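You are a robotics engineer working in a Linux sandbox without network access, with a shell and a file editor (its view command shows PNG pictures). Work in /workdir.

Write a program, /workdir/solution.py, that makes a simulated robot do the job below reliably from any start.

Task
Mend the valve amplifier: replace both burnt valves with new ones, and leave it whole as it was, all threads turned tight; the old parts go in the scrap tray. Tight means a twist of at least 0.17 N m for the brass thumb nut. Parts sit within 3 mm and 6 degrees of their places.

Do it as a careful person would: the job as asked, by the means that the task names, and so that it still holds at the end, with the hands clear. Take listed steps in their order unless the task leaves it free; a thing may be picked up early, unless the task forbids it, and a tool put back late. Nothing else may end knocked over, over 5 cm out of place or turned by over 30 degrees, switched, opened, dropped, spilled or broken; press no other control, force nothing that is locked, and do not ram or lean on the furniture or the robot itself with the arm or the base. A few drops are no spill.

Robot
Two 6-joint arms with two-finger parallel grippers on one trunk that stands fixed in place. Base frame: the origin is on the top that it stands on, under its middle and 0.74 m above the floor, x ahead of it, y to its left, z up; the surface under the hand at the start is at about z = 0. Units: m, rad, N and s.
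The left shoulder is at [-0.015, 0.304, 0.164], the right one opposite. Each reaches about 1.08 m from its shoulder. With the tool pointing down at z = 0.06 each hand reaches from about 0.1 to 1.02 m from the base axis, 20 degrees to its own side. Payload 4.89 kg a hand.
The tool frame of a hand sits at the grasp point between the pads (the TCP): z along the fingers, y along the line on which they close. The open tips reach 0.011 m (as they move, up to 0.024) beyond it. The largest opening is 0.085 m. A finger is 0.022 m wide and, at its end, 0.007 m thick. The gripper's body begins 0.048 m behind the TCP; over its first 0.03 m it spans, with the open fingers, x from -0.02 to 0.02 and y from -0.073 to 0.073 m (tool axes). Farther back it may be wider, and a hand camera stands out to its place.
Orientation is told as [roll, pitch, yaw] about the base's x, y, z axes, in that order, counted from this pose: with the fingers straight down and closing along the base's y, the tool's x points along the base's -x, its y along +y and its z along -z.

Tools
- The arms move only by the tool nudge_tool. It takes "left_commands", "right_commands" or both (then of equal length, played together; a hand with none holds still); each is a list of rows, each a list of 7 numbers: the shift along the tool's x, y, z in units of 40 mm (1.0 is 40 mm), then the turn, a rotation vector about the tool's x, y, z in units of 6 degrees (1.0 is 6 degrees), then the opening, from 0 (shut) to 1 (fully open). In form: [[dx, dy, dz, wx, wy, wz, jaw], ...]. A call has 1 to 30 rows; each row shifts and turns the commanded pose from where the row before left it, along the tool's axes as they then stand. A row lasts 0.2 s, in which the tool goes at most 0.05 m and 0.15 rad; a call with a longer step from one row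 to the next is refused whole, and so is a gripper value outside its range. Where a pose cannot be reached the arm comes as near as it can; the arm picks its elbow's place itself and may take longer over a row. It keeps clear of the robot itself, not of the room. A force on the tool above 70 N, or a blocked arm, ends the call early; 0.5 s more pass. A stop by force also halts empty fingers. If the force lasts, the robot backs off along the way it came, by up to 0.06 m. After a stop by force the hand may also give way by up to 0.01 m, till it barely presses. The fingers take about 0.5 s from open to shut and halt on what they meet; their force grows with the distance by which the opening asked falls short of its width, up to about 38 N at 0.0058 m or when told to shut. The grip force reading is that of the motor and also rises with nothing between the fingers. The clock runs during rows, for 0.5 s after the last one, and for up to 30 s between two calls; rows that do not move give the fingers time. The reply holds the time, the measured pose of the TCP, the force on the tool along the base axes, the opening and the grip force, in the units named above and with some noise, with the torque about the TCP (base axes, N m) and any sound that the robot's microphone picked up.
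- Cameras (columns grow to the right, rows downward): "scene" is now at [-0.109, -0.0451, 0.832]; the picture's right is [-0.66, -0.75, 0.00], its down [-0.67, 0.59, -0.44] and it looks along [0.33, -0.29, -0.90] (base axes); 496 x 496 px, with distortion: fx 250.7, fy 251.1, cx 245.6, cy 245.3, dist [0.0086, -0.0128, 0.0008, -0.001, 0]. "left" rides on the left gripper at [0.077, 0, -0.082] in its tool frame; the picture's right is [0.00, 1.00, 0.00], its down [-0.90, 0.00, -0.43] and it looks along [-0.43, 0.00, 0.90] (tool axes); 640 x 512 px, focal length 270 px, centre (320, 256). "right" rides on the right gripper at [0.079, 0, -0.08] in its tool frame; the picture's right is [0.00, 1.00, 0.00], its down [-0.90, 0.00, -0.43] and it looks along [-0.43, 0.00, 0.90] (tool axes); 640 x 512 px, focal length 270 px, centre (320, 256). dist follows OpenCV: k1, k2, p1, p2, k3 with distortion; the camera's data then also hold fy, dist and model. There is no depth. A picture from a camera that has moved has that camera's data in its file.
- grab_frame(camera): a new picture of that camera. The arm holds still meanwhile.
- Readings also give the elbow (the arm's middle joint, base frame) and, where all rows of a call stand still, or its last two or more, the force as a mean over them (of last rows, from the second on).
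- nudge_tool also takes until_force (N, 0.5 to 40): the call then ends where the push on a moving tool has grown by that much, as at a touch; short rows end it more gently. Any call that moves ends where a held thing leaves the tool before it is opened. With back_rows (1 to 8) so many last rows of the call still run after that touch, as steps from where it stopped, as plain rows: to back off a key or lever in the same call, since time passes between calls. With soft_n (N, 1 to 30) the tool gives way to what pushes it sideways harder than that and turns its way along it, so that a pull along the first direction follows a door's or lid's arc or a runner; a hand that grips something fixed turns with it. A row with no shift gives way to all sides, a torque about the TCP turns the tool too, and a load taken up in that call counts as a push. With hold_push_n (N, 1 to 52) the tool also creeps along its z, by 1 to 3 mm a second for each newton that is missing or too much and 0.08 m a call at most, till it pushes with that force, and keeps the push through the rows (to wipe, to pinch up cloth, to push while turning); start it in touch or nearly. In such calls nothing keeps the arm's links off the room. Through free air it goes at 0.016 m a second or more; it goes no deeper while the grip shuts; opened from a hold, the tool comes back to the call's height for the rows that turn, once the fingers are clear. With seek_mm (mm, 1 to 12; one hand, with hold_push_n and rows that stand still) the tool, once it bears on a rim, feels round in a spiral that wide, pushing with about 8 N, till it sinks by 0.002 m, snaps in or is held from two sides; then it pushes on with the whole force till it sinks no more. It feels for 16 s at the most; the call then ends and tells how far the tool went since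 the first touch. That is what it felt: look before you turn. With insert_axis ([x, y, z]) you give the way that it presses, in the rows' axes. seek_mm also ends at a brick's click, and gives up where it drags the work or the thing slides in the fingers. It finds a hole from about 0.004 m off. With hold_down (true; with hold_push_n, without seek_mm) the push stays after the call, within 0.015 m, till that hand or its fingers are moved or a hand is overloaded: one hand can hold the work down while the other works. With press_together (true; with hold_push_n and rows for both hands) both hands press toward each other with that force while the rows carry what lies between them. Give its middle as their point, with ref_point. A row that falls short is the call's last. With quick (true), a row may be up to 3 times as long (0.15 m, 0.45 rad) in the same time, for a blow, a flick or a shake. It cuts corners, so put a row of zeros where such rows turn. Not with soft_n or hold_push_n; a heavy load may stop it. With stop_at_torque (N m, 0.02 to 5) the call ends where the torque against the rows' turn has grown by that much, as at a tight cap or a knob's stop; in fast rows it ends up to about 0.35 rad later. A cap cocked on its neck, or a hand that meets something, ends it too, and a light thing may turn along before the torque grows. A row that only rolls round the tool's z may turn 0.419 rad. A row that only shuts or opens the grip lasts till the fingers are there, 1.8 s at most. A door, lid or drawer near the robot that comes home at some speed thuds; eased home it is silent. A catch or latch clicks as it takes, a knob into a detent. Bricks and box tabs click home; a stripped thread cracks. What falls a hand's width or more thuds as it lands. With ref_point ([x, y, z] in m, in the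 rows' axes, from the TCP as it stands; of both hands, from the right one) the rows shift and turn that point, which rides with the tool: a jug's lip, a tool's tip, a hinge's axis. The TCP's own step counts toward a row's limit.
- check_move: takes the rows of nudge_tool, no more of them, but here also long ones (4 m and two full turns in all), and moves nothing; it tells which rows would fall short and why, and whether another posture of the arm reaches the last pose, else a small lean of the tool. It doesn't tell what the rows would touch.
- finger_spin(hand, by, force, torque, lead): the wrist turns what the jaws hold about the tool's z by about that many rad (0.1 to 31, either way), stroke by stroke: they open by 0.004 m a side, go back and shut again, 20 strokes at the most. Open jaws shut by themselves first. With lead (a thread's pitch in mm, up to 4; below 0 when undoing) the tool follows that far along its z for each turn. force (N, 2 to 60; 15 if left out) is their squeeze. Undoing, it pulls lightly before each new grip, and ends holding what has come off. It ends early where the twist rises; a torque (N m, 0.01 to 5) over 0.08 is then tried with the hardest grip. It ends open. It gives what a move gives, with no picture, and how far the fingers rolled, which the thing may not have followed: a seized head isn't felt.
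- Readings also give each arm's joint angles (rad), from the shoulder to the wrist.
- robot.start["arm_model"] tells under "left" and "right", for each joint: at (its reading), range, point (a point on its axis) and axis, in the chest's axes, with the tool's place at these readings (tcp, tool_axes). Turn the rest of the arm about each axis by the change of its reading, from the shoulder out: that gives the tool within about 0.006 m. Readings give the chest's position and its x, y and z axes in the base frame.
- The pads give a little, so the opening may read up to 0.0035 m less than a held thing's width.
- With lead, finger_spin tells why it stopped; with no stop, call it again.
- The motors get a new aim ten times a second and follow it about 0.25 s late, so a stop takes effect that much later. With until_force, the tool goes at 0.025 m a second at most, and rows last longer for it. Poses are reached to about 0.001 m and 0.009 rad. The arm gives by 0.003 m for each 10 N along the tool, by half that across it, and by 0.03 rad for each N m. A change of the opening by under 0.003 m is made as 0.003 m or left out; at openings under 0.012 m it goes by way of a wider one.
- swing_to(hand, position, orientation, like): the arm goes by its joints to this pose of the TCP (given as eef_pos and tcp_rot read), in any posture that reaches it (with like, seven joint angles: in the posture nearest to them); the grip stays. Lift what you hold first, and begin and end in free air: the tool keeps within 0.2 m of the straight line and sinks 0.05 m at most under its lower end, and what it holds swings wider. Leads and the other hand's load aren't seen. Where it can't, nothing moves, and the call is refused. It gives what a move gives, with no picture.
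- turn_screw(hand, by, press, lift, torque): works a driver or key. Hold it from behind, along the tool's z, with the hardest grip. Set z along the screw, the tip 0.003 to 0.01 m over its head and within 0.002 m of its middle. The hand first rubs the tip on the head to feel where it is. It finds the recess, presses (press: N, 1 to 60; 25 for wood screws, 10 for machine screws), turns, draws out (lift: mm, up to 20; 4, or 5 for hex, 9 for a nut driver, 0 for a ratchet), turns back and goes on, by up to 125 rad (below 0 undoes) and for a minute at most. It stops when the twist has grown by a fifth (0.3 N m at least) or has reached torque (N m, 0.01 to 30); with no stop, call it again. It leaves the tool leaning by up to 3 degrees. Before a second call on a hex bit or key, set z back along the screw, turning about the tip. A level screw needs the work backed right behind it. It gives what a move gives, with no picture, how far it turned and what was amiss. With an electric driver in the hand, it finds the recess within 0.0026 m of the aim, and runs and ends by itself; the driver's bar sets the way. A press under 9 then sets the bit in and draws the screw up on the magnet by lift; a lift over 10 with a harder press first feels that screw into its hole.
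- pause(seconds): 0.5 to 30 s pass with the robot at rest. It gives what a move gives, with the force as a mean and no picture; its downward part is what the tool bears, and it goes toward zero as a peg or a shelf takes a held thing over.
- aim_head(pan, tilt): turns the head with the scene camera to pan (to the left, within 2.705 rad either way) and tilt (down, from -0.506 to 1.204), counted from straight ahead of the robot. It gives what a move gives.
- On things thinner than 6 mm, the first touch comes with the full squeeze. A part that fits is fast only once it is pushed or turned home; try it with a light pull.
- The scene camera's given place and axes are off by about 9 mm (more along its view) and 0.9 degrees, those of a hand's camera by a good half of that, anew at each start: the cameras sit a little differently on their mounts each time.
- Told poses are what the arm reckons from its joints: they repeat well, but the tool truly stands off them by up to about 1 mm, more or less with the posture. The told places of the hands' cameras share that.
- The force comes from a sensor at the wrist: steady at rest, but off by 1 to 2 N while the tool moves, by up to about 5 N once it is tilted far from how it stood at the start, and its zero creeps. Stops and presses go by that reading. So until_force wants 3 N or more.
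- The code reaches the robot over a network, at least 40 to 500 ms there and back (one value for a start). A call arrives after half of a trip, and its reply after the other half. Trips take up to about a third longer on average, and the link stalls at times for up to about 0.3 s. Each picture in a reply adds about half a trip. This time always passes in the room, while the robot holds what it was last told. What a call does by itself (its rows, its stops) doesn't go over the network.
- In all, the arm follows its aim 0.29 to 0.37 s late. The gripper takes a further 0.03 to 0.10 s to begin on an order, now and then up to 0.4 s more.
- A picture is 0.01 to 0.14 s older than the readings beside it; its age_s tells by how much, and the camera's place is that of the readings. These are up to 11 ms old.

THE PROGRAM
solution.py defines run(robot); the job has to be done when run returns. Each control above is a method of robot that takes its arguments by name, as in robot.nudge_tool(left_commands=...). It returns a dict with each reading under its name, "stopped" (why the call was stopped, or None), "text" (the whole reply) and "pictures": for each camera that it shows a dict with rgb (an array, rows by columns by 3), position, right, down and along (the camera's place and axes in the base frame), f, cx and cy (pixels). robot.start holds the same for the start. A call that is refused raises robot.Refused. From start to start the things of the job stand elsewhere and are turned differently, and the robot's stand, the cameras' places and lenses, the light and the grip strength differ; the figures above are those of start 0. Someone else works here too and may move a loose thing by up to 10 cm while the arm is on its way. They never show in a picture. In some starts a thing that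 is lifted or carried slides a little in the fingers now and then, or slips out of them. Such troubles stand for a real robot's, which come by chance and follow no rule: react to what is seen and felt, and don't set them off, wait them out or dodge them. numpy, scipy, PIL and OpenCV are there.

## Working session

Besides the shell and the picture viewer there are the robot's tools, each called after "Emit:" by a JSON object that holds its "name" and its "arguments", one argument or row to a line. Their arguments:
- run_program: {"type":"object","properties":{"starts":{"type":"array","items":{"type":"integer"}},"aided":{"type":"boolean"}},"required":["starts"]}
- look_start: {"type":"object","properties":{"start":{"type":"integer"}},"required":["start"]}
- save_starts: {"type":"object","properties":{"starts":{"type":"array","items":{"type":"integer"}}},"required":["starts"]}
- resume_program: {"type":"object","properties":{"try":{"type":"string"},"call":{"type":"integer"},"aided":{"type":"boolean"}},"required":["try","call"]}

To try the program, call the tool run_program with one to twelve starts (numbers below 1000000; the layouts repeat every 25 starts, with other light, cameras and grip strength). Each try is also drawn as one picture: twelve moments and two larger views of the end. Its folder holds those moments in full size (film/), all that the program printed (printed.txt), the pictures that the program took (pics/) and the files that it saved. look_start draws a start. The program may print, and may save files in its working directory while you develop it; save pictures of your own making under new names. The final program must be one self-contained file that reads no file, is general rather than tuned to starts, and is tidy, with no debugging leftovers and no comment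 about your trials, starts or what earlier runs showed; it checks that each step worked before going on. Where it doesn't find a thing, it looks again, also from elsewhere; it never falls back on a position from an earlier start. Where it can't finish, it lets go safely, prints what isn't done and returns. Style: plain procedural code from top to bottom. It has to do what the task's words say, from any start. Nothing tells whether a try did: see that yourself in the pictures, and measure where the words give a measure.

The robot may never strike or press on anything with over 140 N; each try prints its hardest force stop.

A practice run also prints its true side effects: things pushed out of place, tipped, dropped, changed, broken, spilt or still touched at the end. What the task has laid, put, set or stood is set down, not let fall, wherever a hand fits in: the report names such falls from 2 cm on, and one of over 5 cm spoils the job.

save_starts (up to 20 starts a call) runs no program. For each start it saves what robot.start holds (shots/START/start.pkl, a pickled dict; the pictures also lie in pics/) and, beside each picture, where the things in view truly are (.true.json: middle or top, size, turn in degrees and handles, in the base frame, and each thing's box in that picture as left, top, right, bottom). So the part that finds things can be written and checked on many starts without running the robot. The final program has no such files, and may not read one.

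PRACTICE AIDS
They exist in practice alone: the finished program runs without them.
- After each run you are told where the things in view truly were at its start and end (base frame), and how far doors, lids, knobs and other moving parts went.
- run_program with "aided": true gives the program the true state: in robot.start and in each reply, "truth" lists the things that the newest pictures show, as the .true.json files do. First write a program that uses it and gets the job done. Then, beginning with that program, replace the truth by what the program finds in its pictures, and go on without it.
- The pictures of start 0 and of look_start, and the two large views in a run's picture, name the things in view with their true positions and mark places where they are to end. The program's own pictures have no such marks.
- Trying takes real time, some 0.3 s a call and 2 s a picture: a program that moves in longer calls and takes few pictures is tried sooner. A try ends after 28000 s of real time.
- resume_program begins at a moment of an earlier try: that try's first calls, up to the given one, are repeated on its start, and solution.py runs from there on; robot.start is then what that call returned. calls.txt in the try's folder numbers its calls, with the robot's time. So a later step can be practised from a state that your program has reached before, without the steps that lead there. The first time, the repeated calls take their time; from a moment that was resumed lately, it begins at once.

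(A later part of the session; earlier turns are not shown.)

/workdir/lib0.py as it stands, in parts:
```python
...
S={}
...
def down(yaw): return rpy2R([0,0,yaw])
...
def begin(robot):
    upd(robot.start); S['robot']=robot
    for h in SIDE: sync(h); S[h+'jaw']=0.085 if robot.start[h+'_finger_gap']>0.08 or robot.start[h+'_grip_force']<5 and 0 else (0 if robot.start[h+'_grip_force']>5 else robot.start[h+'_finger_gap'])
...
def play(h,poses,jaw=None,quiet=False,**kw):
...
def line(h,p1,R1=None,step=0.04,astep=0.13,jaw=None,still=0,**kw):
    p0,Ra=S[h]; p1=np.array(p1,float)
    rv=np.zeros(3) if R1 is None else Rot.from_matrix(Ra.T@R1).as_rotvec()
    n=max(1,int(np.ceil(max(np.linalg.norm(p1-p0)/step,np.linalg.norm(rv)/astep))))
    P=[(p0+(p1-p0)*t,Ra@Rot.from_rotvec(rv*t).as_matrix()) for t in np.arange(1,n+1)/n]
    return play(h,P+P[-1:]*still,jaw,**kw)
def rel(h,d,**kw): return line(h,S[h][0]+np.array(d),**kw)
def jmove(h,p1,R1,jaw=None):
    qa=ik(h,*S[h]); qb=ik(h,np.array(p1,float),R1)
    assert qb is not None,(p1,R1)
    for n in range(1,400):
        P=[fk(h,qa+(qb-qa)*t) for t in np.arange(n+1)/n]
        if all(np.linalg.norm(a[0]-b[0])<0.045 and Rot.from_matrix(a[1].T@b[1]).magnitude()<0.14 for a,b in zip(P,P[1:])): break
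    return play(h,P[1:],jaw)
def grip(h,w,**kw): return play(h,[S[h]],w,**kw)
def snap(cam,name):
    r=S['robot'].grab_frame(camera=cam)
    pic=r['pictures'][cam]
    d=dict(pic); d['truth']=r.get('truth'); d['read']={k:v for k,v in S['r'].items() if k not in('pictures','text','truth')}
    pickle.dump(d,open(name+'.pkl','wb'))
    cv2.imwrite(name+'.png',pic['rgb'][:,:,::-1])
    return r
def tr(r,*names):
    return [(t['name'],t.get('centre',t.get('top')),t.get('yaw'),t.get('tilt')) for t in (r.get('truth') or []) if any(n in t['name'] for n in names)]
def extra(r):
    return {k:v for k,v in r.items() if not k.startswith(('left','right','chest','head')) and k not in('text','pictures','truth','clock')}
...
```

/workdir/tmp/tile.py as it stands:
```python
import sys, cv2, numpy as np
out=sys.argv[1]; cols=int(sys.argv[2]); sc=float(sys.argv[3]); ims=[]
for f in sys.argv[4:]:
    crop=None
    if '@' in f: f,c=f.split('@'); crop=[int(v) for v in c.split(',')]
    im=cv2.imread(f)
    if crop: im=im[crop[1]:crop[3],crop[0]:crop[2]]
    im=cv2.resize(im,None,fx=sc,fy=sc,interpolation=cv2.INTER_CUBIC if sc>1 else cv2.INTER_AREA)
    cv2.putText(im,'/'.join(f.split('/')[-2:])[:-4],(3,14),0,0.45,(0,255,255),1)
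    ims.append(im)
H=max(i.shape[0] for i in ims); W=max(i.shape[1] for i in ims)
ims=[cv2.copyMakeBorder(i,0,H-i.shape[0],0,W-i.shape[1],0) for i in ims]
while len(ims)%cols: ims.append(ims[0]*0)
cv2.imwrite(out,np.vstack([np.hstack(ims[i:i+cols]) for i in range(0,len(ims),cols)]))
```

```bash
cd /workdir; cat runs/006_start17/calls.txt | tail -4; d=$(ls -d runs/* | tail -1); head -c 4500 $d/printed.txt
```

```text
23 102.3 s grab_frame
24 166.3 s finger_spin
25 226.0 s finger_spin
26 226.1 s grab_frame
r [ 0.2538 -0.2406  0.2182] t=228.1 p=[0.2537, -0.2408, 0.2188] rpy=[-0.002, -0.004, 2.293] F=[0.3, 0.3, -0.8] T=[-0.06, 0.04, -0.01] gap=0.0248 gf=36.8 stop= {}
[('brass thumb nut', [0.294, -0.09, 0.165], -105.0, 0), ('brass thumb nut', [0.254, -0.241, 0.197], 42.0, 0)]
r [ 0.15 -0.17  0.22] t=232.5 p=[0.1501, -0.1703, 0.2209] rpy=[0.0, 0.0, 0.007] F=[0.8, 0.1, -0.2] T=[0.0, 0.09, 0.0] gap=0.0248 gf=37.1 stop= {}
r [ 0.15  -0.17   0.028] t=234.9 p=[0.1501, -0.1701, 0.0293] rpy=[0.0, -0.002, -0.001] F=[0.1, 0.0, -0.3] T=[0.0, 0.01, 0.01] gap=0.0248 gf=36.5 stop= {}
r [ 0.15  -0.17   0.014] t=235.9 p=[0.1503, -0.1701, 0.0287] rpy=[0.0, 0.0, -0.001] F=[0.4, 0.3, 0.3] T=[-0.03, 0.02, 0.02] gap=0.0248 gf=36.8 stop=stopped in row 2 (right hand): the force on the tool changed by as much as was asked; the  {}
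r [ 0.1503 -0.1701  0.0287] t=237.1 p=[0.1503, -0.1701, 0.0287] rpy=[0.0, 0.0, -0.001] F=[0.2, 0.2, 0.2] T=[-0.03, 0.02, 0.03] gap=0.0448 gf=0.1 stop= {}
r [ 0.1503 -0.1701  0.0787] t=238.3 p=[0.1502, -0.1701, 0.0787] rpy=[0.0, -0.002, -0.001] F=[0.0, -0.2, 0.1] T=[0.01, -0.01, -0.01] gap=0.0448 gf=0.0 stop= {}
[('brass thumb nut', [0.294, -0.09, 0.165], -105.0, 0), ('brass thumb nut', [0.15, -0.17, 0.007], -90.0, 0)]
r [ 0.1503 -0.1701  0.2387] t=240.3 p=[0.1501, -0.1705, 0.2383] rpy=[0.0, -0.002, -0.001] F=[0.5, 0.3, -0.2] T=[-0.05, 0.07, -0.01] gap=0.0448 gf=0.1 stop= {}
r [ 0.2944 -0.0899  0.23  ] t=244.1 p=[0.2944, -0.0894, 0.2295] rpy=[-0.005, 0.002, -2.0] F=[0.0, 0.1, 0.0] T=[-0.04, -0.01, 0.01] gap=0.04 gf=0.1 stop= {}
r [ 0.2944 -0.0899  0.186 ] t=245.5 p=[0.2945, -0.0894, 0.186] rpy=[-0.005, 0.004, -1.998] F=[0.4, 0.0, 0.1] T=[-0.02, 0.05, 0.03] gap=0.04 gf=0.1 stop= {}
spin {'by': -31.0, 'lead': -1.0} t=314.4 p=[0.2943, -0.0904, 0.1894] rpy=[0.002, -0.007, -3.054] F=[0.2, -0.1, -0.1] T=[-0.01, 0.03, 0.01] gap=0.0374 gf=0.0 stop= {'stopped': None, 'fingers rolled': -17.802, 'strokes': 6}
spin {'by': -31.0, 'lead': -1.0} t=377.2 p=[0.2938, -0.0899, 0.1909] rpy=[0.016, 0.0, -3.056] F=[0.6, -0.4, -0.1] T=[0.02, 0.07, 0.02] gap=0.0374 gf=0.0 stop= {'stopped': None, 'fingers rolled': -12.566, 'strokes': 5}
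spin {'by': -31.0, 'lead': -1.0} t=423.5 p=[0.294, -0.0903, 0.1971] rpy=[0.005, 0.003, -3.065] F=[0.1, 0.3, -0.6] T=[-0.05, 0.0, 0.0] gap=0.0244 gf=37.1 stop=it has come off its thread and is still held {'stopped': 'it has come off its thread and is still held', 'fingers rolled': -9.425, 'strokes': 4}
r [ 0.294  -0.0903  0.2171] t=425.3 p=[0.2942, -0.0905, 0.2169] rpy=[0.007, 0.004, -3.065] F=[0.5, 0.2, -0.9] T=[-0.05, 0.04, 0.0] gap=0.0244 gf=36.3 stop= {}
r [ 0.15 -0.12  0.22] t=430.7 p=[0.1498, -0.1194, 0.2198] rpy=[-0.002, 0.003, 0.0] F=[0.5, -0.2, -0.5] T=[0.01, 0.05, 0.02] gap=0.0244 gf=36.7 stop= {}
r [ 0.15  -0.12   0.028] t=433.1 p=[0.1504, -0.1196, 0.0283] rpy=[-0.002, 0.0, 0.002] F=[0.5, -0.1, -0.1] T=[-0.01, 0.06, 0.03] gap=0.0244 gf=36.8 stop= {}
r [ 0.15  -0.12   0.014] t=434.4 p=[0.1505, -0.1198, 0.0272] rpy=[-0.002, 0.0, 0.002] F=[0.5, 0.2, 0.6] T=[-0.04, 0.05, 0.05] gap=0.0244 gf=36.4 stop=stopped in row 3 (right hand): the force on the tool changed by as much as was asked; the  {}
r [ 0.1505 -0.1198  0.0272] t=435.6 p=[0.1505, -0.1198, 0.0271] rpy=[-0.002, 0.0, 0.002] F=[0.2, -0.3, 0.6] T=[0.02, 0.03, 0.04] gap=0.0451 gf=0.1 stop= {}
r [ 0.1505 -0.1198  0.0772] t=436.7 p=[0.1506, -0.1199, 0.0772] rpy=[0.0, 0.0, 0.002] F=[0.3, 0.2, -0.3] T=[-0.06, 0.03, 0.01] gap=0.0451 gf=0.2 stop= {}
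[('brass thumb nut', [0.151, -0.119, 0.007], -166.0, 0), ('brass thumb nut', [0.15, -0.17, 0.007], -90.0, 0)]
r [ 0.1505 -0.1198  0.2372] t=438.7 p=[0.1503, -0.1202, 0.2368] rpy=[0.0, 0.0, 0.002] F=[0.7, -0.2, -0.3] T=[0.01, 0.07, 0.0] gap=0.0451 gf=0.0 stop= {}
r [ 0.3225 -0.1781  0.26  ] t=440.6 p=[0.3223, -0.1793, 0.26] rpy=[0.002, 0.002, -0.266] F=[0.5, -0.2, -0.1] T=[-0.01, 0.07, 0.01] gap=0.0451 gf=0.1 stop= {}
r [ 0.2742 -0.1652  0.23  ] t=444.0 p=[0.2737, -0.1655, 0.2301] rpy=[-0.003, 0.002, 1.302] F=[0.9, -0.2, 0.0] T=[0.02, 0.13, 0.02] gap=0.0352 gf=0.1 stop= {}
r [ 0.2742 -0.1652  0.186 ] t=445.5 p=[0.2738, -0.1652, 0.1861] rpy=[-0.002, 0.003, 1.3] F=[0.1, -0.2, 0.0] T=[0.01, 0.01, 0.04] gap=0.0352 gf=0.1 stop= {}
r [ 0.2742 -0.1652  0.186 ] t=447.1 p=[0.2738, -0.1652, 0.1862] rpy=[-0.002, 0.002, 1.309] F=[0.8, 0.0, 0.7] T=[-0.03, 0.12, 0.03] gap=0.0118 gf=37.0 stop= {}
r [ 0.2742 -0.1652  0.206 ] t=450.7 p=[0.2738, -0.166, 0.206] rpy=[-0.002, 0.002, 1.309] F=[0.3, -0.1, -2.2] T=[0.0, 0.03, 0.0] gap=0.0
```

```bash
cd /workdir/runs/007_start17; grep -n "^r \[ 0.2742\|^r \[0.17\|^r \[ 0.17" printed.txt | cut -c1-200; tail -3 calls.txt; python3 ../../tmp/tile.py ../../tmp/a.png 3 1 held1.png nutdown2.png nonuts.png cage2.png cage3.png cage4.png bar0.png bar1.png bar3.png
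```

```text
24:r [ 0.2742 -0.1652  0.23  ] t=444.0 p=[0.2737, -0.1655, 0.2301] rpy=[-0.003, 0.002, 1.302] F=[0.9, -0.2, 0.0] T=[0.02, 0.13, 0.02] gap=0.0352 gf=0.1 stop= {}
25:r [ 0.2742 -0.1652  0.186 ] t=445.5 p=[0.2738, -0.1652, 0.1861] rpy=[-0.002, 0.003, 1.3] F=[0.1, -0.2, 0.0] T=[0.01, 0.01, 0.04] gap=0.0352 gf=0.1 stop= {}
26:r [ 0.2742 -0.1652  0.186 ] t=447.1 p=[0.2738, -0.1652, 0.1862] rpy=[-0.002, 0.002, 1.309] F=[0.8, 0.0, 0.7] T=[-0.03, 0.12, 0.03] gap=0.0118 gf=37.0 stop= {}
27:r [ 0.2742 -0.1652  0.206 ] t=450.7 p=[0.2738, -0.166, 0.206] rpy=[-0.002, 0.002, 1.309] F=[0.3, -0.1, -2.2] T=[0.0, 0.03, 0.0] gap=0.0118 gf=36.1 stop= {}
28:r [ 0.2742 -0.1652  0.316 ] t=454.6 p=[0.2737, -0.1658, 0.3162] rpy=[-0.002, 0.002, 1.309] F=[0.3, 0.0, -1.9] T=[-0.04, 0.03, -0.01] gap=0.0118 gf=36.9 stop= {}
30:r [0.17  0.03  0.316] t=456.8 p=[0.1695, 0.03, 0.3158] rpy=[0.002, -0.005, 1.566] F=[0.8, 0.1, -1.8] T=[-0.02, 0.09, 0.03] gap=0.0118 gf=37.0 stop= {}
31:r [0.17  0.03  0.137] t=459.2 p=[0.1701, 0.0299, 0.1379] rpy=[-0.004, 0.0, 1.566] F=[0.3, -0.2, -2.0] T=[0.01, 0.04, 0.03] gap=0.0118 gf=36.7 stop= {}
32:r [0.17  0.03  0.123] t=461.8 p=[0.1702, 0.0303, 0.1312] rpy=[-0.004, 0.0, 1.566] F=[0.7, -0.1, -2.1] T=[-0.05, 0.13, 0.02] gap=0.0118 gf=36.9 stop=stopped in row 10 (right hand): the force on the 
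33:r [0.1702 0.0303 0.1312] t=463.0 p=[0.1702, 0.0304, 0.1312] rpy=[-0.004, 0.0, 1.566] F=[0.5, -0.1, -0.2] T=[0.0, 0.07, 0.02] gap=0.0355 gf=0.1 stop= {}
34:r [0.1702 0.0303 0.2612] t=464.6 p=[0.1701, 0.0299, 0.261] rpy=[-0.004, 0.0, 1.566] F=[0.4, -0.1, -0.4] T=[-0.01, 0.06, 0.0] gap=0.0355 gf=0.0 stop= {}
73 475.0 s grab_frame
74 481.1 s nudge_tool
75 481.2 s grab_frame
```

View /workdir/tmp/a.png

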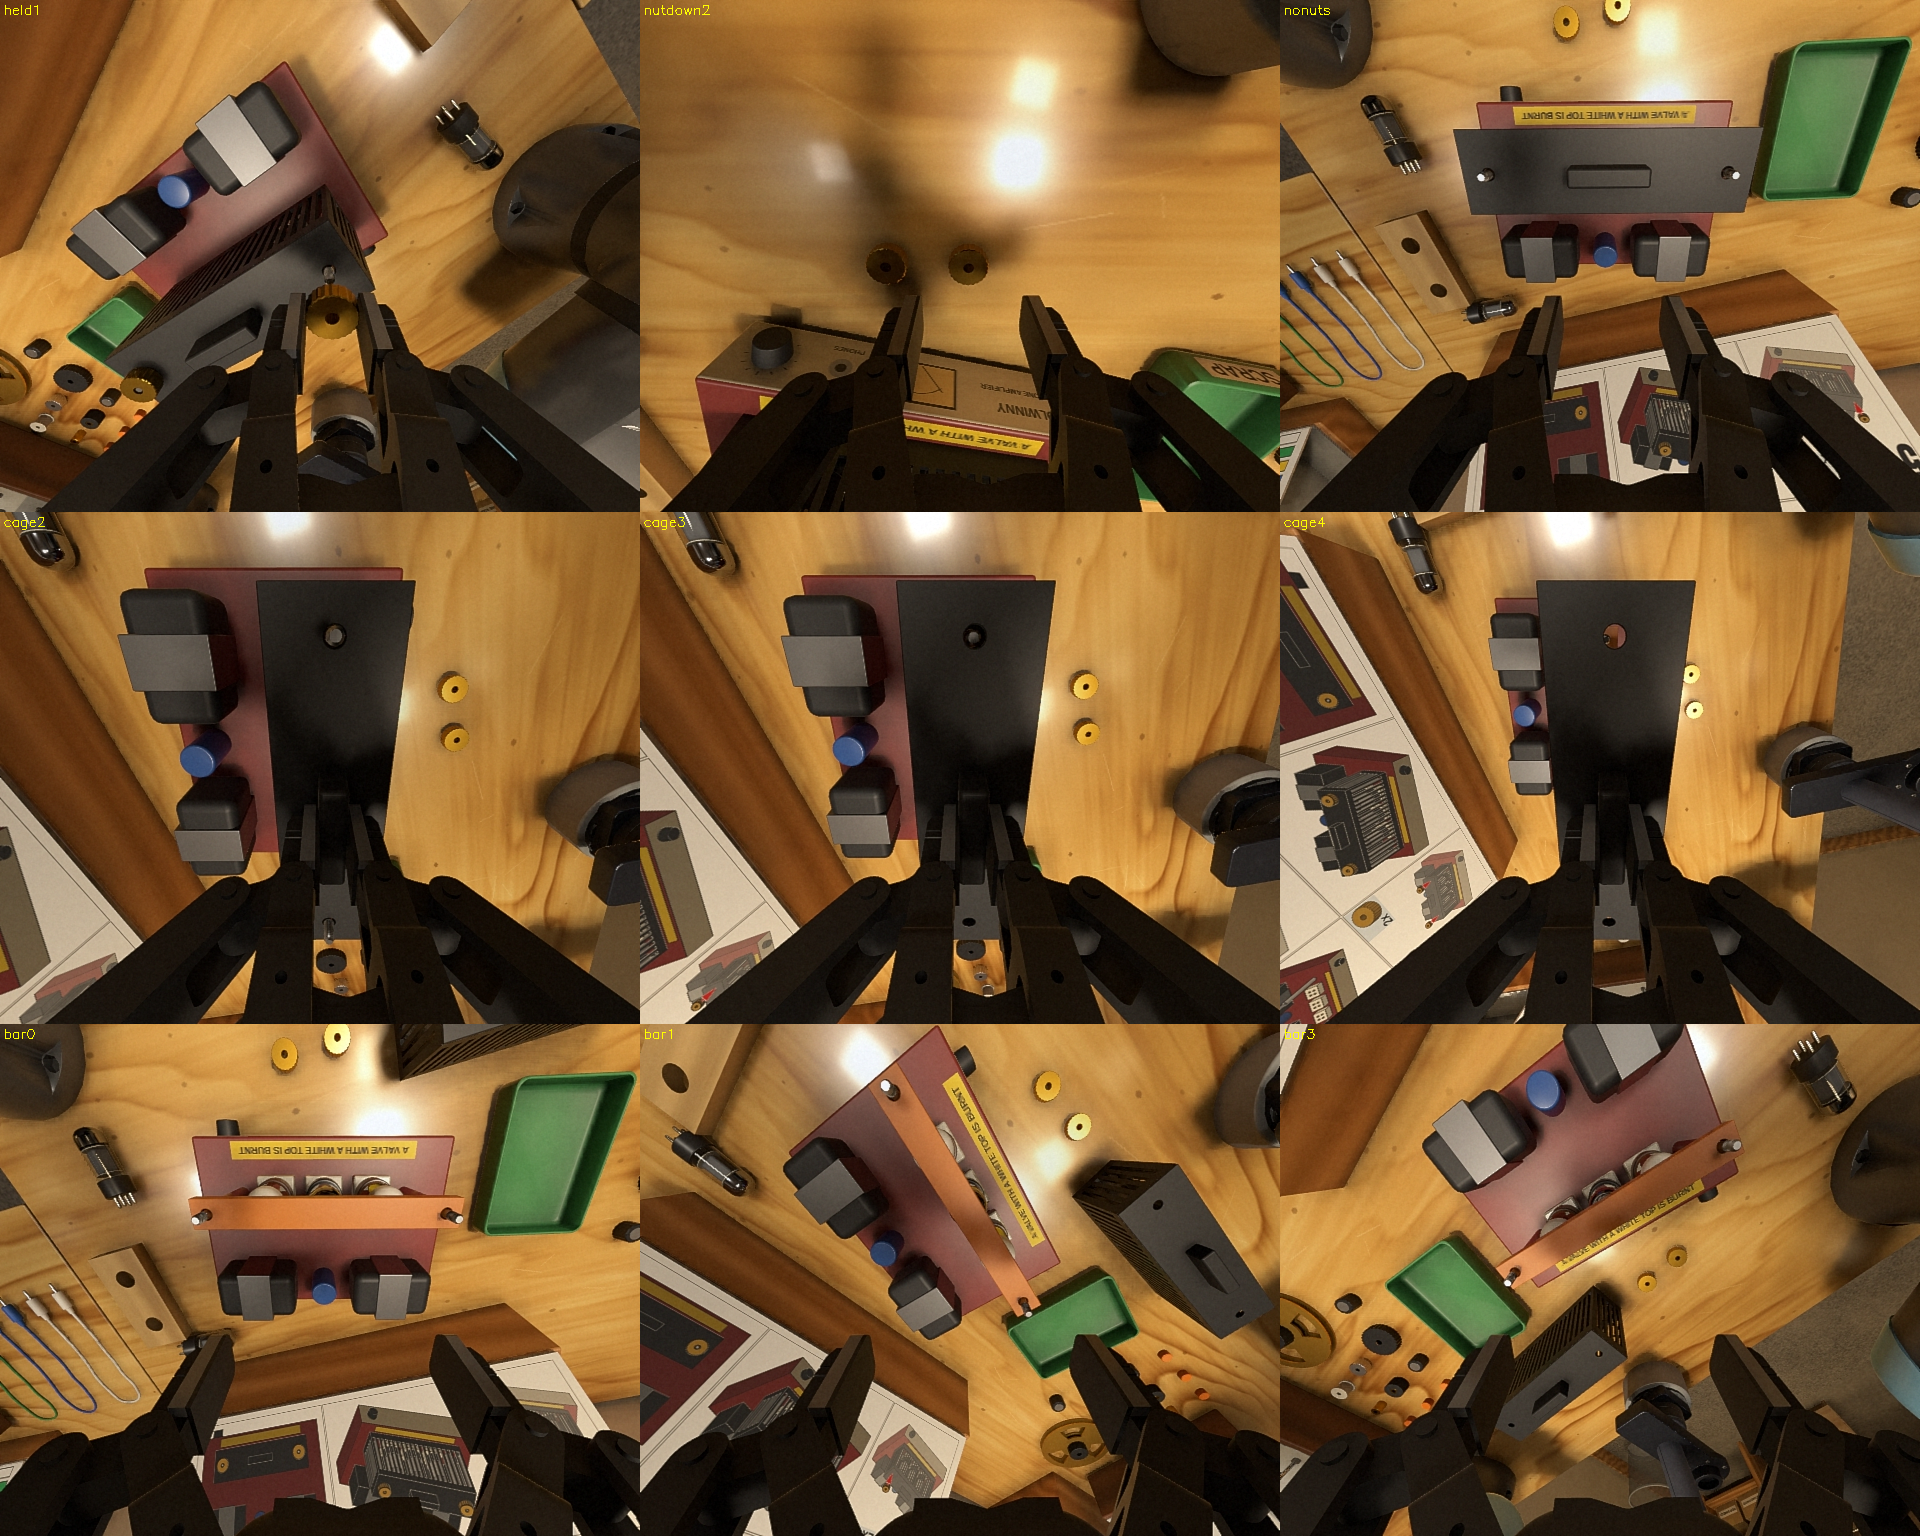

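```bash
cd /workdir; cat >> lib0.py <<'E'
def setdown(h,z0,f=3):
    p=S[h][0].copy(); p[2]=z0+0.006
    line(h,p,step=0.025,quiet=True); p[2]=z0-0.008
    return line(h,p,step=0.001,until_force=f)
def tilted(az,el):
    # fingers point along azimuth az, el below the horizontal; camera on the upper side
    z=np.array([np.cos(az)*np.cos(el),np.sin(az)*np.cos(el),-np.sin(el)]); x=np.array([np.cos(az)*np.sin(el),np.sin(az)*np.sin(el),np.cos(el)])
    return np.column_stack([x,np.cross(z,x),z])
E
cat > ex5.py <<'E'
def run(robot):
    begin(robot); h='right'
    c=np.array([0.2740,-0.1654]); a=np.radians(-105); u=np.array([np.cos(a),np.sin(a)])
    R=down(a+np.pi/2); Rc=down(a+np.pi)
    jmove(h,[*c,0.21],Rc,jaw=0.04); snap(h,'bar_a')
    line(h,[*c,0.168],step=0.015); grip(h,0); snap(h,'bar_b')
    rel(h,[0,0,0.04],step=0.003,still=3); snap(h,'bar_c'); rel(h,[0,0,0.03])
    jmove(h,[0.45,-0.06,0.24],down(np.pi/2))
    setdown(h,0.026); grip(h,0.04); rel(h,[0,0,0.2]); r=snap(h,'bardown'); print(tr(r,'bar'))
    for k,dy in enumerate((0,1.57,2.9)):
        Rk=down(a+np.pi/2+dy)
        jmove(h,np.r_[c,0.21]-Rk[:,0]*0.03,Rk,jaw=0.085); r=snap(h,f'valves{k}')
    v=c+0.044*u
    jmove(h,[*v,0.20],Rc,jaw=0.045); snap(h,'v_a')
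    line(h,[*v,0.128],step=0.015); snap(h,'v_b'); grip(h,0); snap(h,'v_c')
    for k in range(10): rel(h,[0,0,0.002],step=0.002,still=2)
    rel(h,[0,0,0.11],step=0.02); r=snap(h,'v_d'); print(tr(r,'burnt','amplifier'))
    Rt=tilted(np.radians(77),np.radians(35))
    tc=np.array([0.309,0.068,0])
    p=tc-Rt[:,2]*0.03*[1,1,0]
    jmove(h,p+[0,0,0.25],Rt)
    line(h,p+[0,0,0.07]); setdown(h,0.048); snap(h,'t_a'); grip(h,0.05); line(h,S[h][0]-Rt[:,2]*0.06); r=snap(h,'t_b'); print(tr(r,'burnt'))
    rel(h,[0,0,0.18])
    for k,dy in enumerate((0,1.57,2.9)):
        Rk=down(a+np.pi/2+dy)
        jmove(h,np.r_[v,0.20]-Rk[:,0]*0.06,Rk,jaw=0.085); r=snap(h,f'sock{k}')
    print(tr(r,'valve'))
E
cat lib0.py ex5.py > solution.py
```

```text
(no output)
```

Emit:
{"name": "resume_program", "arguments": {
  "try": "runs/007_start17",
  "call": 75,
  "aided": true
}}

```text
start 17: the program ran to its end; ended at 563 s after 53 calls; force stops 1, the hardest at 70 N; side effects: none; picture: runs/008_start17/film.png
truly, at the start (base frame, m): valve amplifier middle [0.301, -0.172, 0.086], turned -105.0 degrees; valve cage middle [0.274, -0.165, 0.117], turned -105.0 degrees; valve middle [0.437, -0.38, 0.015], turned 165.0 degrees; valve middle [0.274, -0.165, 0.099], turned -105.0 degrees; valve middle [0.195, -0.384, 0.015], turned -93.0 degrees; brass thumb nut middle [0.294, -0.09, 0.165], turned -105.0 degrees; brass thumb nut middle [0.254, -0.24, 0.165], turned -105.0 degrees; burnt valve middle [0.286, -0.123, 0.099], turned -105.0 degrees; burnt valve middle [0.263, -0.208, 0.099], turned -105.0 degrees; scrap tray top [0.309, 0.068, 0.004], turned -103.0 degrees; amplifier leaflet middle [0.585, -0.175, 0.233], turned -90.0 degrees
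truly, at the end (base frame, m): valve amplifier middle [0.292, -0.184, 0.086], turned -100.0 degrees; valve retainer bar middle [0.454, -0.059, 0.006], turned -93.0 degrees; valve cage middle [0.17, 0.031, 0.062], turned -90.0 degrees; valve middle [0.264, -0.179, 0.099], turned -100.0 degrees; valve middle [0.195, -0.384, 0.015], turned -93.0 degrees; brass thumb nut middle [0.151, -0.119, 0.007], turned -166.0 degrees; brass thumb nut middle [0.15, -0.17, 0.007], turned -90.0 degrees; burnt valve middle [0.272, -0.136, 0.099], turned -100.0 degrees; burnt valve middle [0.316, 0.077, 0.028], turned -103.0 degrees; scrap tray top [0.308, 0.063, 0.004], turned -103.0 degrees; scrap tray middle [0.308, 0.063, 0.016], turned -103.0 degrees; amplifier leaflet middle [0.592, -0.177, 0.233], turned -92.0 degrees; guide roller middle [0.361, 0.35, 0.009], turned -90.0 degrees; capstan sleeve middle [0.301, 0.35, 0.009], turned -90.0 degrees; reel nut middle [0.361, 0.285, 0.007], turned -90.0 degrees; tape machine knob middle [0.301, 0.215, 0.009], turned -90.0 degrees
 ] t=546.0 p=[0.3074, 0.041, 0.1409] rpy=[0.012, 0.965, -1.791] F=[0.8, 2.8, -2.3] T=[0.07, 0.0, 0.08] gap=0.0285 gf=37.1 stop=stopped in row 5 (right hand): the arm was blocked (forearm on something outside); the com {'the right forearm leant on something, up to 96 N': '', 'hardest press of base, trunk or arm so far': '67 N'}
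r [0.3074 0.041  0.04  ] t=548.3 p=[0.3084, 0.0409, 0.134] rpy=[0.014, 0.952, -1.787] F=[1.5, 1.7, -0.4] T=[-0.12, 0.07, 0.17] gap=0.0285 gf=36.6 stop=stopped in row 4 (right hand): the arm was blocked (forearm on something outside); the com {'the right forearm leant on something, up to 77 N': '', 'hardest press of base, trunk or arm so far': '67 N'}
r [0.3084 0.0409 0.134 ] t=549.7 p=[0.3086, 0.041, 0.134] rpy=[0.014, 0.948, -1.791] F=[0.8, 1.3, -0.7] T=[-0.04, 0.01, 0.09] gap=0.05 gf=0.1 stop= {'the right forearm leant on something, up to 7 N': '', 'hardest press of base, trunk or arm so far': '67 N'}
r [ 0.2973 -0.007   0.1684] t=550.9 p=[0.2974, -0.0059, 0.1687] rpy=[0.012, 0.951, -1.792] F=[0.6, 1.3, -0.7] T=[-0.06, 0.02, 0.07] gap=0.05 gf=0.0 stop= {'hardest press of base, trunk or arm so far': '67 N'}
[('burnt valve', [0.272, -0.136, 0.099], -100.0, 0), ('burnt valve', [0.316, 0.077, 0.028], -103.0, 109)]
r [ 0.2973 -0.007   0.3484] t=552.9 p=[0.2982, -0.0062, 0.3493] rpy=[0.012, 0.946, -1.792] F=[0.5, 1.3, -0.7] T=[-0.04, -0.01, 0.04] gap=0.05 gf=0.2 stop= {'hardest press of base, trunk or arm so far': '67 N'}
r [ 0.3206 -0.2234  0.2   ] t=556.6 p=[0.321, -0.2232, 0.2022] rpy=[-0.005, -0.003, -0.26] F=[0.3, 0.0, -0.1] T=[-0.03, 0.05, 0.01] gap=0.0847 gf=0.0 stop= {'hardest press of base, trunk or arm so far': '67 N'}
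r [ 0.2782 -0.15    0.2   ] t=560.0 p=[0.2791, -0.1495, 0.2016] rpy=[0.0, 0.009, 1.307] F=[0.2, -0.5, -0.3] T=[0.04, 0.01, 0.03] gap=0.0847 gf=0.0 stop= {'hardest press of base, trunk or arm so far': '67 N'}
r [ 0.2101 -0.179   0.2   ] t=563.0 p=[0.21, -0.1784, 0.2021] rpy=[0.005, 0.0, 2.642] F=[0.4, -0.2, 0.1] T=[0.03, 0.06, 0.03] gap=0.0847 gf=0.1 stop= {'hardest press of base, trunk or arm so far': '67 N'}
[('valve amplifier', [0.292, -0.184, 0.086], -100.0, 0), ('valve retainer bar', [0.454, -0.059, 0.006], -93.0, 0), ('valve cage', [0.17, 0.031, 0.062], -90.0, 0), ('valve', [0.264, -0.179, 0.099], -100.0, 0), ('valve', [0.195, -0.384, 0.015], -93.0, 93), ('burnt valve', [0.272, -0.136, 0.099], -100.0, 0), ('burnt valve', [0.316, 0.077, 0.028], -103.0, 109), ('valve holder', [0.35, -0.432, 0.011], -90.0, 0)]
```

```bash
cd /workdir; d=$(ls -d runs/* | tail -1); cat $d/printed.txt | cut -c1-210 | head -32; tail -1 $d/calls.txt; cd $d;  python3 ../../tmp/tile.py ../../tmp/a.png 3 1 bar_c.png valves0.png v_a.png v_c.png v_d.png t_b.png sock0.png sock1.png sock2.png
```

```text
r [ 0.274  -0.1654  0.21  ] t=483.7 p=[0.2737, -0.1651, 0.2102] rpy=[0.002, -0.002, 1.311] F=[0.1, -0.2, 0.3] T=[-0.01, 0.0, 0.02] gap=0.0403 gf=0.0 stop= {}
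r [ 0.274  -0.1654  0.168 ] t=485.2 p=[0.2733, -0.1653, 0.1686] rpy=[0.002, -0.002, 1.313] F=[0.3, 0.1, 0.4] T=[-0.04, 0.04, 0.03] gap=0.0403 gf=0.0 stop= {}
r [ 0.274  -0.1654  0.168 ] t=486.4 p=[0.2733, -0.1652, 0.1685] rpy=[0.002, -0.002, 1.313] F=[0.4, 0.1, 0.6] T=[-0.03, 0.06, 0.02] gap=0.02 gf=36.5 stop= {}
r [ 0.274  -0.1654  0.208 ] t=490.8 p=[0.2737, -0.1653, 0.2086] rpy=[0.002, -0.002, 1.313] F=[0.2, -0.2, -0.5] T=[0.02, 0.02, 0.01] gap=0.02 gf=36.6 stop= {}
r [ 0.274  -0.1654  0.238 ] t=492.0 p=[0.2734, -0.1653, 0.2384] rpy=[0.002, -0.002, 1.313] F=[0.4, 0.0, -0.7] T=[-0.02, 0.06, 0.01] gap=0.02 gf=36.4 stop= {}
r [ 0.45 -0.06  0.24] t=493.8 p=[0.4496, -0.0596, 0.2405] rpy=[-0.002, -0.003, 1.571] F=[0.2, 0.4, -0.6] T=[-0.09, 0.0, 0.01] gap=0.02 gf=37.2 stop= {}
r [ 0.45  -0.06   0.018] t=497.5 p=[0.4499, -0.0588, 0.076] rpy=[-0.003, -0.003, 1.569] F=[-0.6, 0.4, -0.2] T=[-0.02, 0.02, 0.04] gap=0.02 gf=37.4 stop=stopped in row 4 (right hand): the force on the tool chang
r [ 0.4499 -0.0588  0.076 ] t=500.9 p=[0.4485, -0.0588, 0.0789] rpy=[-0.016, -0.003, 1.566] F=[-9.5, -2.4, 6.3] T=[-0.06, -0.44, -0.16] gap=0.0389 gf=0.1 stop= {}
r [ 0.4499 -0.0588  0.276 ] t=502.7 p=[0.4493, -0.0589, 0.276] rpy=[-0.004, -0.004, 1.571] F=[0.1, -0.2, -0.2] T=[0.0, 0.01, 0.01] gap=0.04 gf=0.0 stop= {}
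[('valve retainer bar', [0.454, -0.059, 0.006], -93.0, 0)]
r [ 0.303  -0.1732  0.21  ] t=506.4 p=[0.3028, -0.1731, 0.2098] rpy=[0.0, 0.0, -0.262] F=[0.2, 0.0, 0.5] T=[-0.03, 0.04, 0.04] gap=0.0851 gf=0.0 stop= {}
r [ 0.2818 -0.1364  0.21  ] t=509.8 p=[0.2819, -0.1361, 0.2104] rpy=[-0.004, 0.0, 1.311] F=[0.6, -0.2, 0.1] T=[0.02, 0.06, 0.02] gap=0.0851 gf=0.1 stop= {}
r [ 0.2477 -0.1509  0.21  ] t=512.8 p=[0.248, -0.1509, 0.2105] rpy=[-0.002, 0.003, 2.639] F=[0.4, 0.4, 0.1] T=[-0.06, 0.05, 0.02] gap=0.0851 gf=0.0 stop= {}
r [ 0.2626 -0.2079  0.2   ] t=515.8 p=[0.2623, -0.208, 0.2009] rpy=[0.0, -0.002, 1.313] F=[0.0, 0.4, -0.1] T=[-0.08, 0.01, 0.02] gap=0.0451 gf=0.1 stop= {}
r [ 0.2626 -0.2079  0.128 ] t=517.7 p=[0.2626, -0.2081, 0.1281] rpy=[0.0, 0.0, 1.314] F=[0.3, -0.4, 0.5] T=[0.04, 0.03, 0.03] gap=0.0451 gf=0.0 stop= {}
r [ 0.2626 -0.2079  0.128 ] t=519.8 p=[0.2627, -0.2082, 0.1284] rpy=[0.0, 0.0, 1.314] F=[0.2, -0.1, 0.5] T=[0.0, -0.01, 0.02] gap=0.0285 gf=36.8 stop= {}
r [ 0.2626 -0.2079  0.13  ] t=521.5 p=[0.2627, -0.2082, 0.1284] rpy=[0.0, 0.0, 1.314] F=[1.0, 0.0, -6.4] T=[0.03, -0.04, 0.02] gap=0.0285 gf=36.5 stop= {}
r [ 0.2626 -0.2079  0.132 ] t=523.1 p=[0.2626, -0.208, 0.1288] rpy=[0.0, -0.002, 1.314] F=[1.0, 0.1, -12.2] T=[0.05, -0.03, 0.03] gap=0.0285 gf=36.9 stop= {}
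r [ 0.2626 -0.2079  0.134 ] t=524.7 p=[0.2626, -0.2081, 0.1305] rpy=[0.0, -0.002, 1.314] F=[0.8, 0.1, -12.4] T=[0.06, -0.03, 0.03] gap=0.0285 gf=36.2 stop= {}
r [ 0.2626 -0.2079  0.136 ] t=526.3 p=[0.2626, -0.2082, 0.1353] rpy=[0.0, 0.0, 1.314] F=[0.1, 0.1, -3.9] T=[-0.01, 0.03, 0.01] gap=0.0285 gf=36.6 stop= {}
r [ 0.2626 -0.2079  0.138 ] t=527.9 p=[0.2626, -0.2082, 0.1385] rpy=[0.0, 0.0, 1.314] F=[0.0, -0.5, 0.5] T=[0.05, 0.02, 0.0] gap=0.0285 gf=36.2 stop= {'heard': 'pop'}
r [ 0.2626 -0.2079  0.14  ] t=529.5 p=[0.2625, -0.2082, 0.1403] rpy=[0.0, 0.0, 1.314] F=[0.2, -0.5, -0.4] T=[0.06, 0.0, 0.01] gap=0.0285 gf=36.3 stop= {}
r [ 0.2626 -0.2079  0.142 ] t=531.1 p=[0.2626, -0.2081, 0.1419] rpy=[0.0, 0.0, 1.314] F=[0.0, -0.3, -0.4] T=[0.02, -0.02, 0.0] gap=0.0285 gf=36.5 stop= {}
r [ 0.2626 -0.2079  0.144 ] t=532.7 p=[0.2626, -0.2082, 0.1441] rpy=[0.0, 0.0, 1.314] F=[0.3, -0.3, -0.3] T=[0.03, 0.03, 0.0] gap=0.0285 gf=36.9 stop= {}
r [ 0.2626 -0.2079  0.146 ] t=534.3 p=[0.2628, -0.2084, 0.146] rpy=[0.0, 0.0, 1.314] F=[0.0, -0.2, -0.6] T=[0.01, -0.03, 0.01] gap=0.0285 gf=36.7 stop= {}
r [ 0.2626 -0.2079  0.148 ] t=535.9 p=[0.2627, -0.2082, 0.148] rpy=[0.0, 0.0, 1.314] F=[0.2, 0.1, -0.5] T=[-0.03, 0.02, 0.02] gap=0.0285 gf=36.6 stop= {}
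r [ 0.2626 -0.2079  0.258 ] t=537.8 p=[0.2626, -0.2085, 0.2576] rpy=[0.0, 0.0, 1.314] F=[0.2, 0.0, -0.6] T=[-0.02, 0.02, 0.01] gap=0.0285 gf=36.4 stop= {}
[('valve amplifier', [0.301, -0.172, 0.086], -105.0, 0), ('burnt valve', [0.285, -0.123, 0.099], -105.0, 0), ('burnt valve', [0.262, -0.208, 0.229], -105.0, 0), ('amplifier leaflet', [0.592, -0.177, 0.233], -92
r [0.3035 0.0441 0.25  ] t=544.0 p=[0.3031, 0.0432, 0.2495] rpy=[0.002, 0.962, -1.792] F=[0.5, 1.2, -0.5] T=[-0.08, 0.0, 0.08] gap=0.0285 gf=37.0 stop= {}
r [0.3035 0.0441 0.07  ] t=546.0 p=[0.3074, 0.041, 0.1409] rpy=[0.012, 0.965, -1.791] F=[0.8, 2.8, -2.3] T=[0.07, 0.0, 0.08] gap=0.0285 gf=37.1 stop=stopped in row 5 (right hand): the arm was blocked (forearm o
r [0.3074 0.041  0.04  ] t=548.3 p=[0.3084, 0.0409, 0.134] rpy=[0.014, 0.952, -1.787] F=[1.5, 1.7, -0.4] T=[-0.12, 0.07, 0.17] gap=0.0285 gf=36.6 stop=stopped in row 4 (right hand): the arm was blocked (forearm
r [0.3084 0.0409 0.134 ] t=549.7 p=[0.3086, 0.041, 0.134] rpy=[0.014, 0.948, -1.791] F=[0.8, 1.3, -0.7] T=[-0.04, 0.01, 0.09] gap=0.05 gf=0.1 stop= {'the right forearm leant on something, up to 7 N': '', 'harde
128 563.1 s grab_frame
```

View /workdir/tmp/a.png

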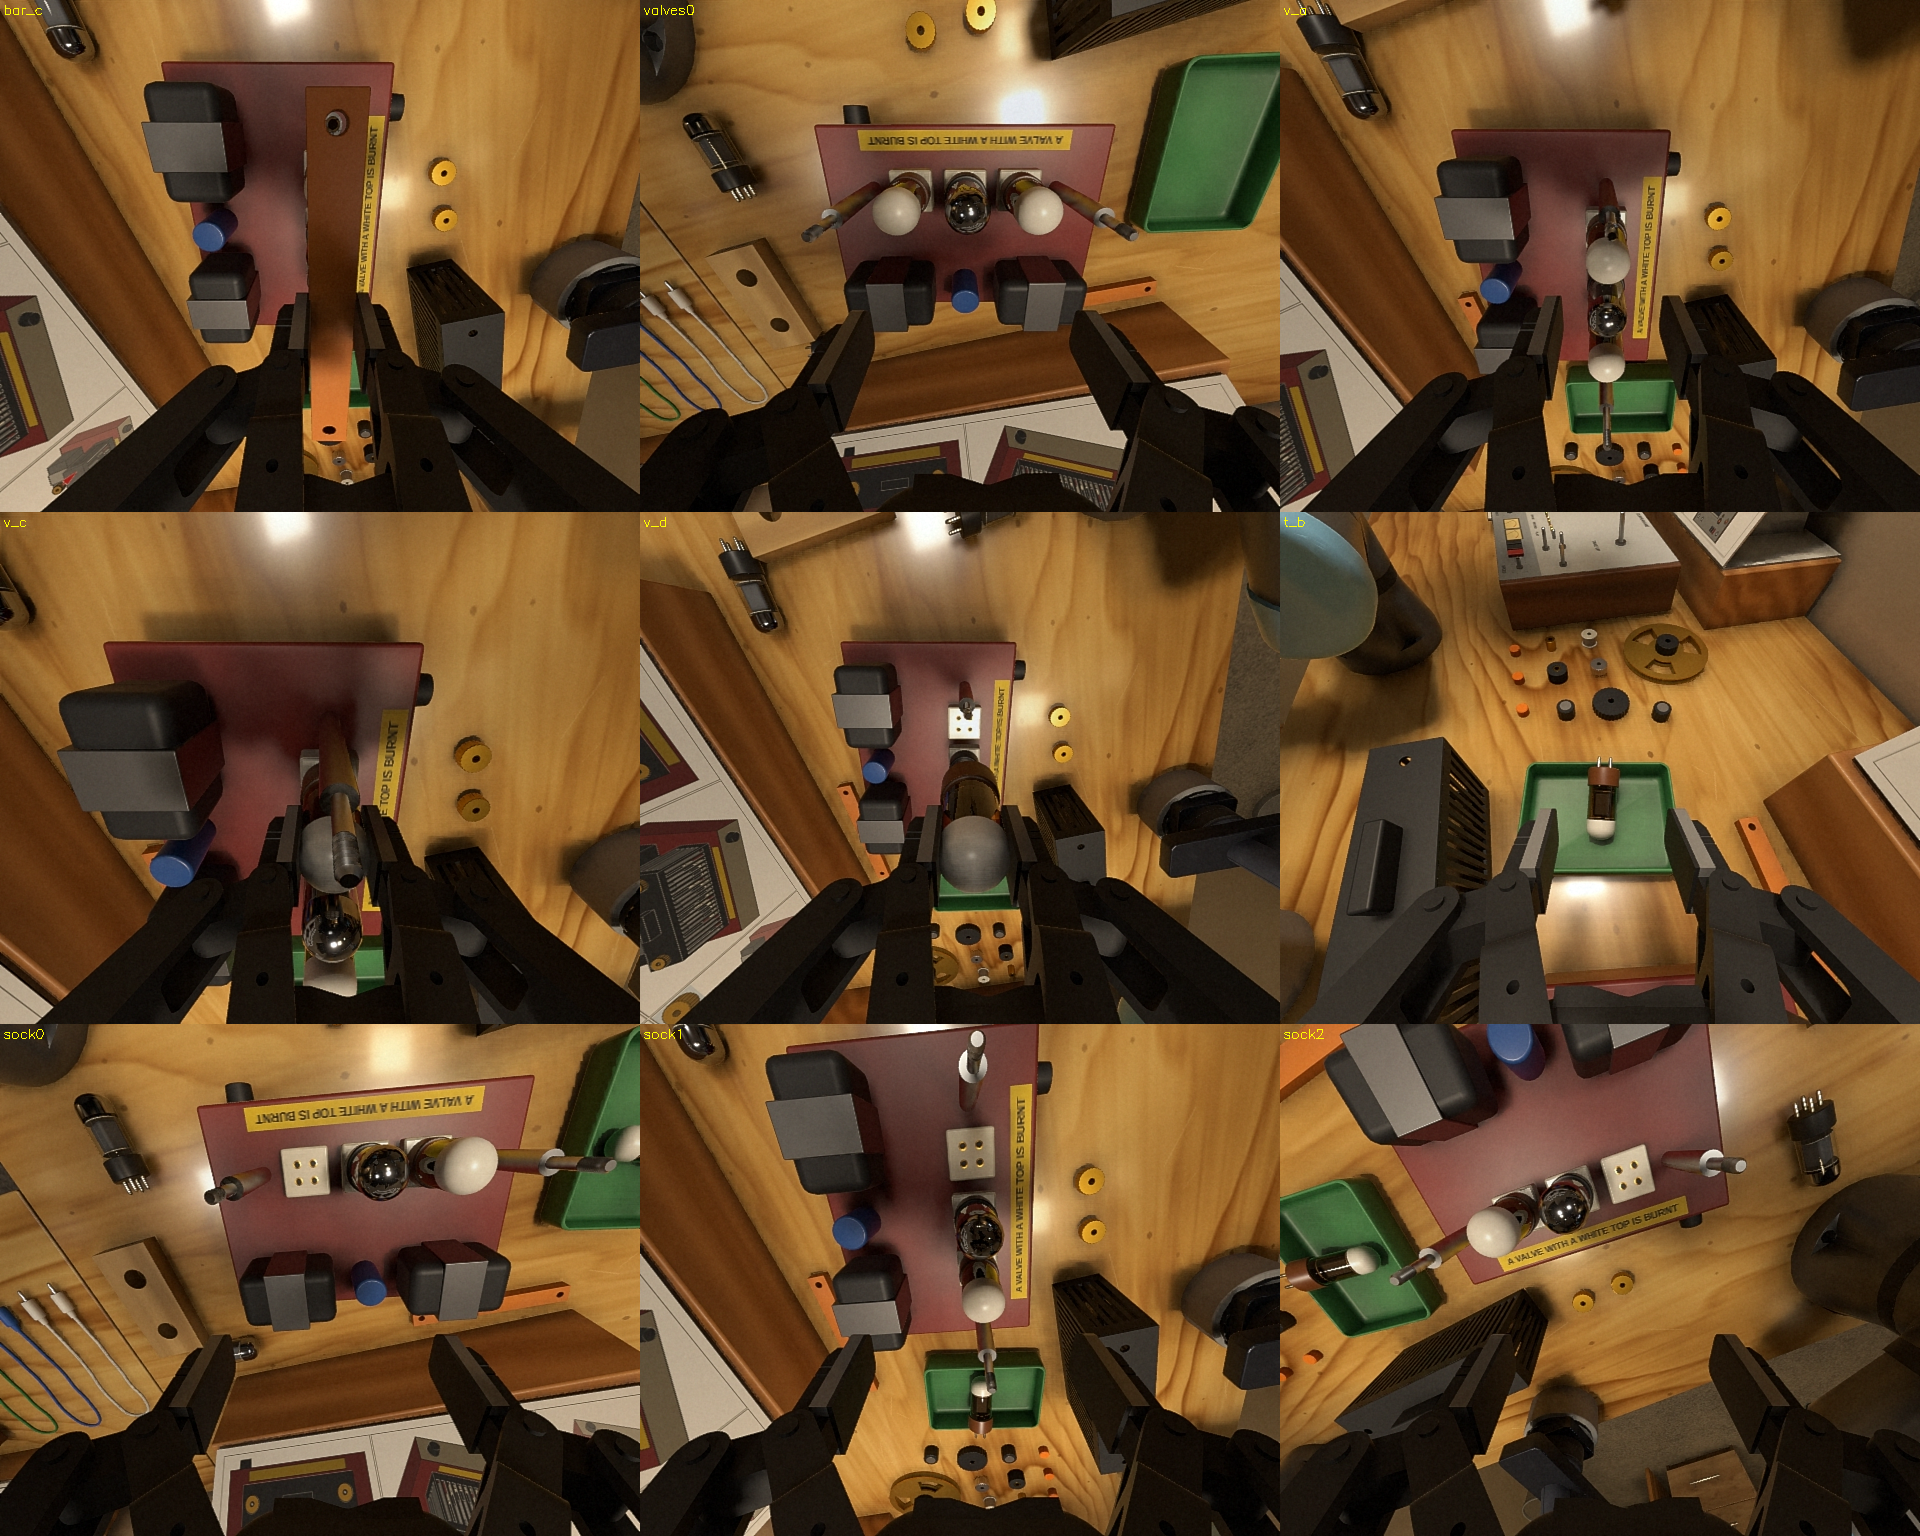

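```bash
cd /workdir; cat > ex6.py <<'E'
def Rz(d): return Rot.from_euler('z',d,degrees=True).as_matrix()
def trial(h,tag,p,R,ztop,zbot,f=6,step=0.002):
    line(h,[p[0],p[1],ztop],R,quiet=True)
    r=line(h,[p[0],p[1],zbot],step=step,until_force=f,quiet=True)
    print(tag,np.round(np.array(r['right_eef_pos'])-[p[0],p[1],0],4),r['right_contact_force'],r['right_ft_torque'],bool(r['stopped']),r.get('heard'))
    return r
def up(h,z): line(h,[*S[h][0][:2],z],step=0.005,quiet=True)
def run(robot):
    begin(robot); h='right'
    c=np.array([0.2738,-0.1655]); a=np.radians(-105); u=np.array([np.cos(a),np.sin(a)]); w=np.array([-u[1],u[0]])
    R=down(a+np.pi/2); Rc=down(a+np.pi)
    jmove(h,[*c,0.21],Rc,jaw=0.04)
    line(h,[*c,0.168],step=0.015); grip(h,0); up(h,0.202)
    for du,dv,dy in((0,0,0),(1,0,0),(2,0,0),(0,1.5,0),(0,-2.5,0),(0,0,1.2),(0,0,0)):
        trial(h,f'bar {du,dv,dy}',c+u*du/1e3+w*dv/1e3,Rz(dy)@Rc,0.200,0.170,4); up(h,0.202)
    snap(h,'bar_c'); up(h,0.24)
    jmove(h,[0.15,-0.26,0.24],down(np.pi/2)); 
    jmove(h,[0.30,0.068,0.24],down(np.pi/2+0.3))
    setdown(h,0.03); grip(h,0.035); up(h,0.22)
    v=c+0.044*u
    jmove(h,[*v,0.20],Rc,jaw=0.045)
    line(h,[*v,0.128],step=0.015); grip(h,0); up(h,0.148)
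    for du,dv,dy in((0,0,0),(1,0,0),(-1,0,0),(2,0,0),(-2,0,0),(0,1.5,0),(0,-1.5,0),(0,3,0),(0,0,6),(0,0,12),(0,0,-12),(0,0,20)):
        trial(h,f'valve {du,dv,dy}',v+u*du/1e3+w*dv/1e3,Rz(dy)@Rc,0.146,0.130,6); up(h,0.148)
    snap(h,'v_a')
    r=trial(h,'rot 70',v,Rz(-65)@Rc,0.146,0.130,4)
    for k in range(7):
        r=line(h,S[h][0],Rz(-70-5*k)@Rc,hold_push_n=5,astep=0.03)
    r=play(h,[S[h]]*10,hold_push_n=25); print(r['text'])
    r=snap(h,'v_b'); print(tr(r,'burnt'))
    up(h,0.148)
    r=trial(h,'seek',v+u*0.003,Rc,0.146,0.130,4)
    r=play(h,[S[h]]*3,hold_push_n=22,seek_mm=4); print(extra(r))
    r=snap(h,'v_c'); print(tr(r,'burnt'))
    grip(h,0.04); up(h,0.2)
    r=snap(h,'v_d'); print(tr(r,'burnt'))
E
cat lib0.py ex6.py > solution.py
```

```text
(no output)
```

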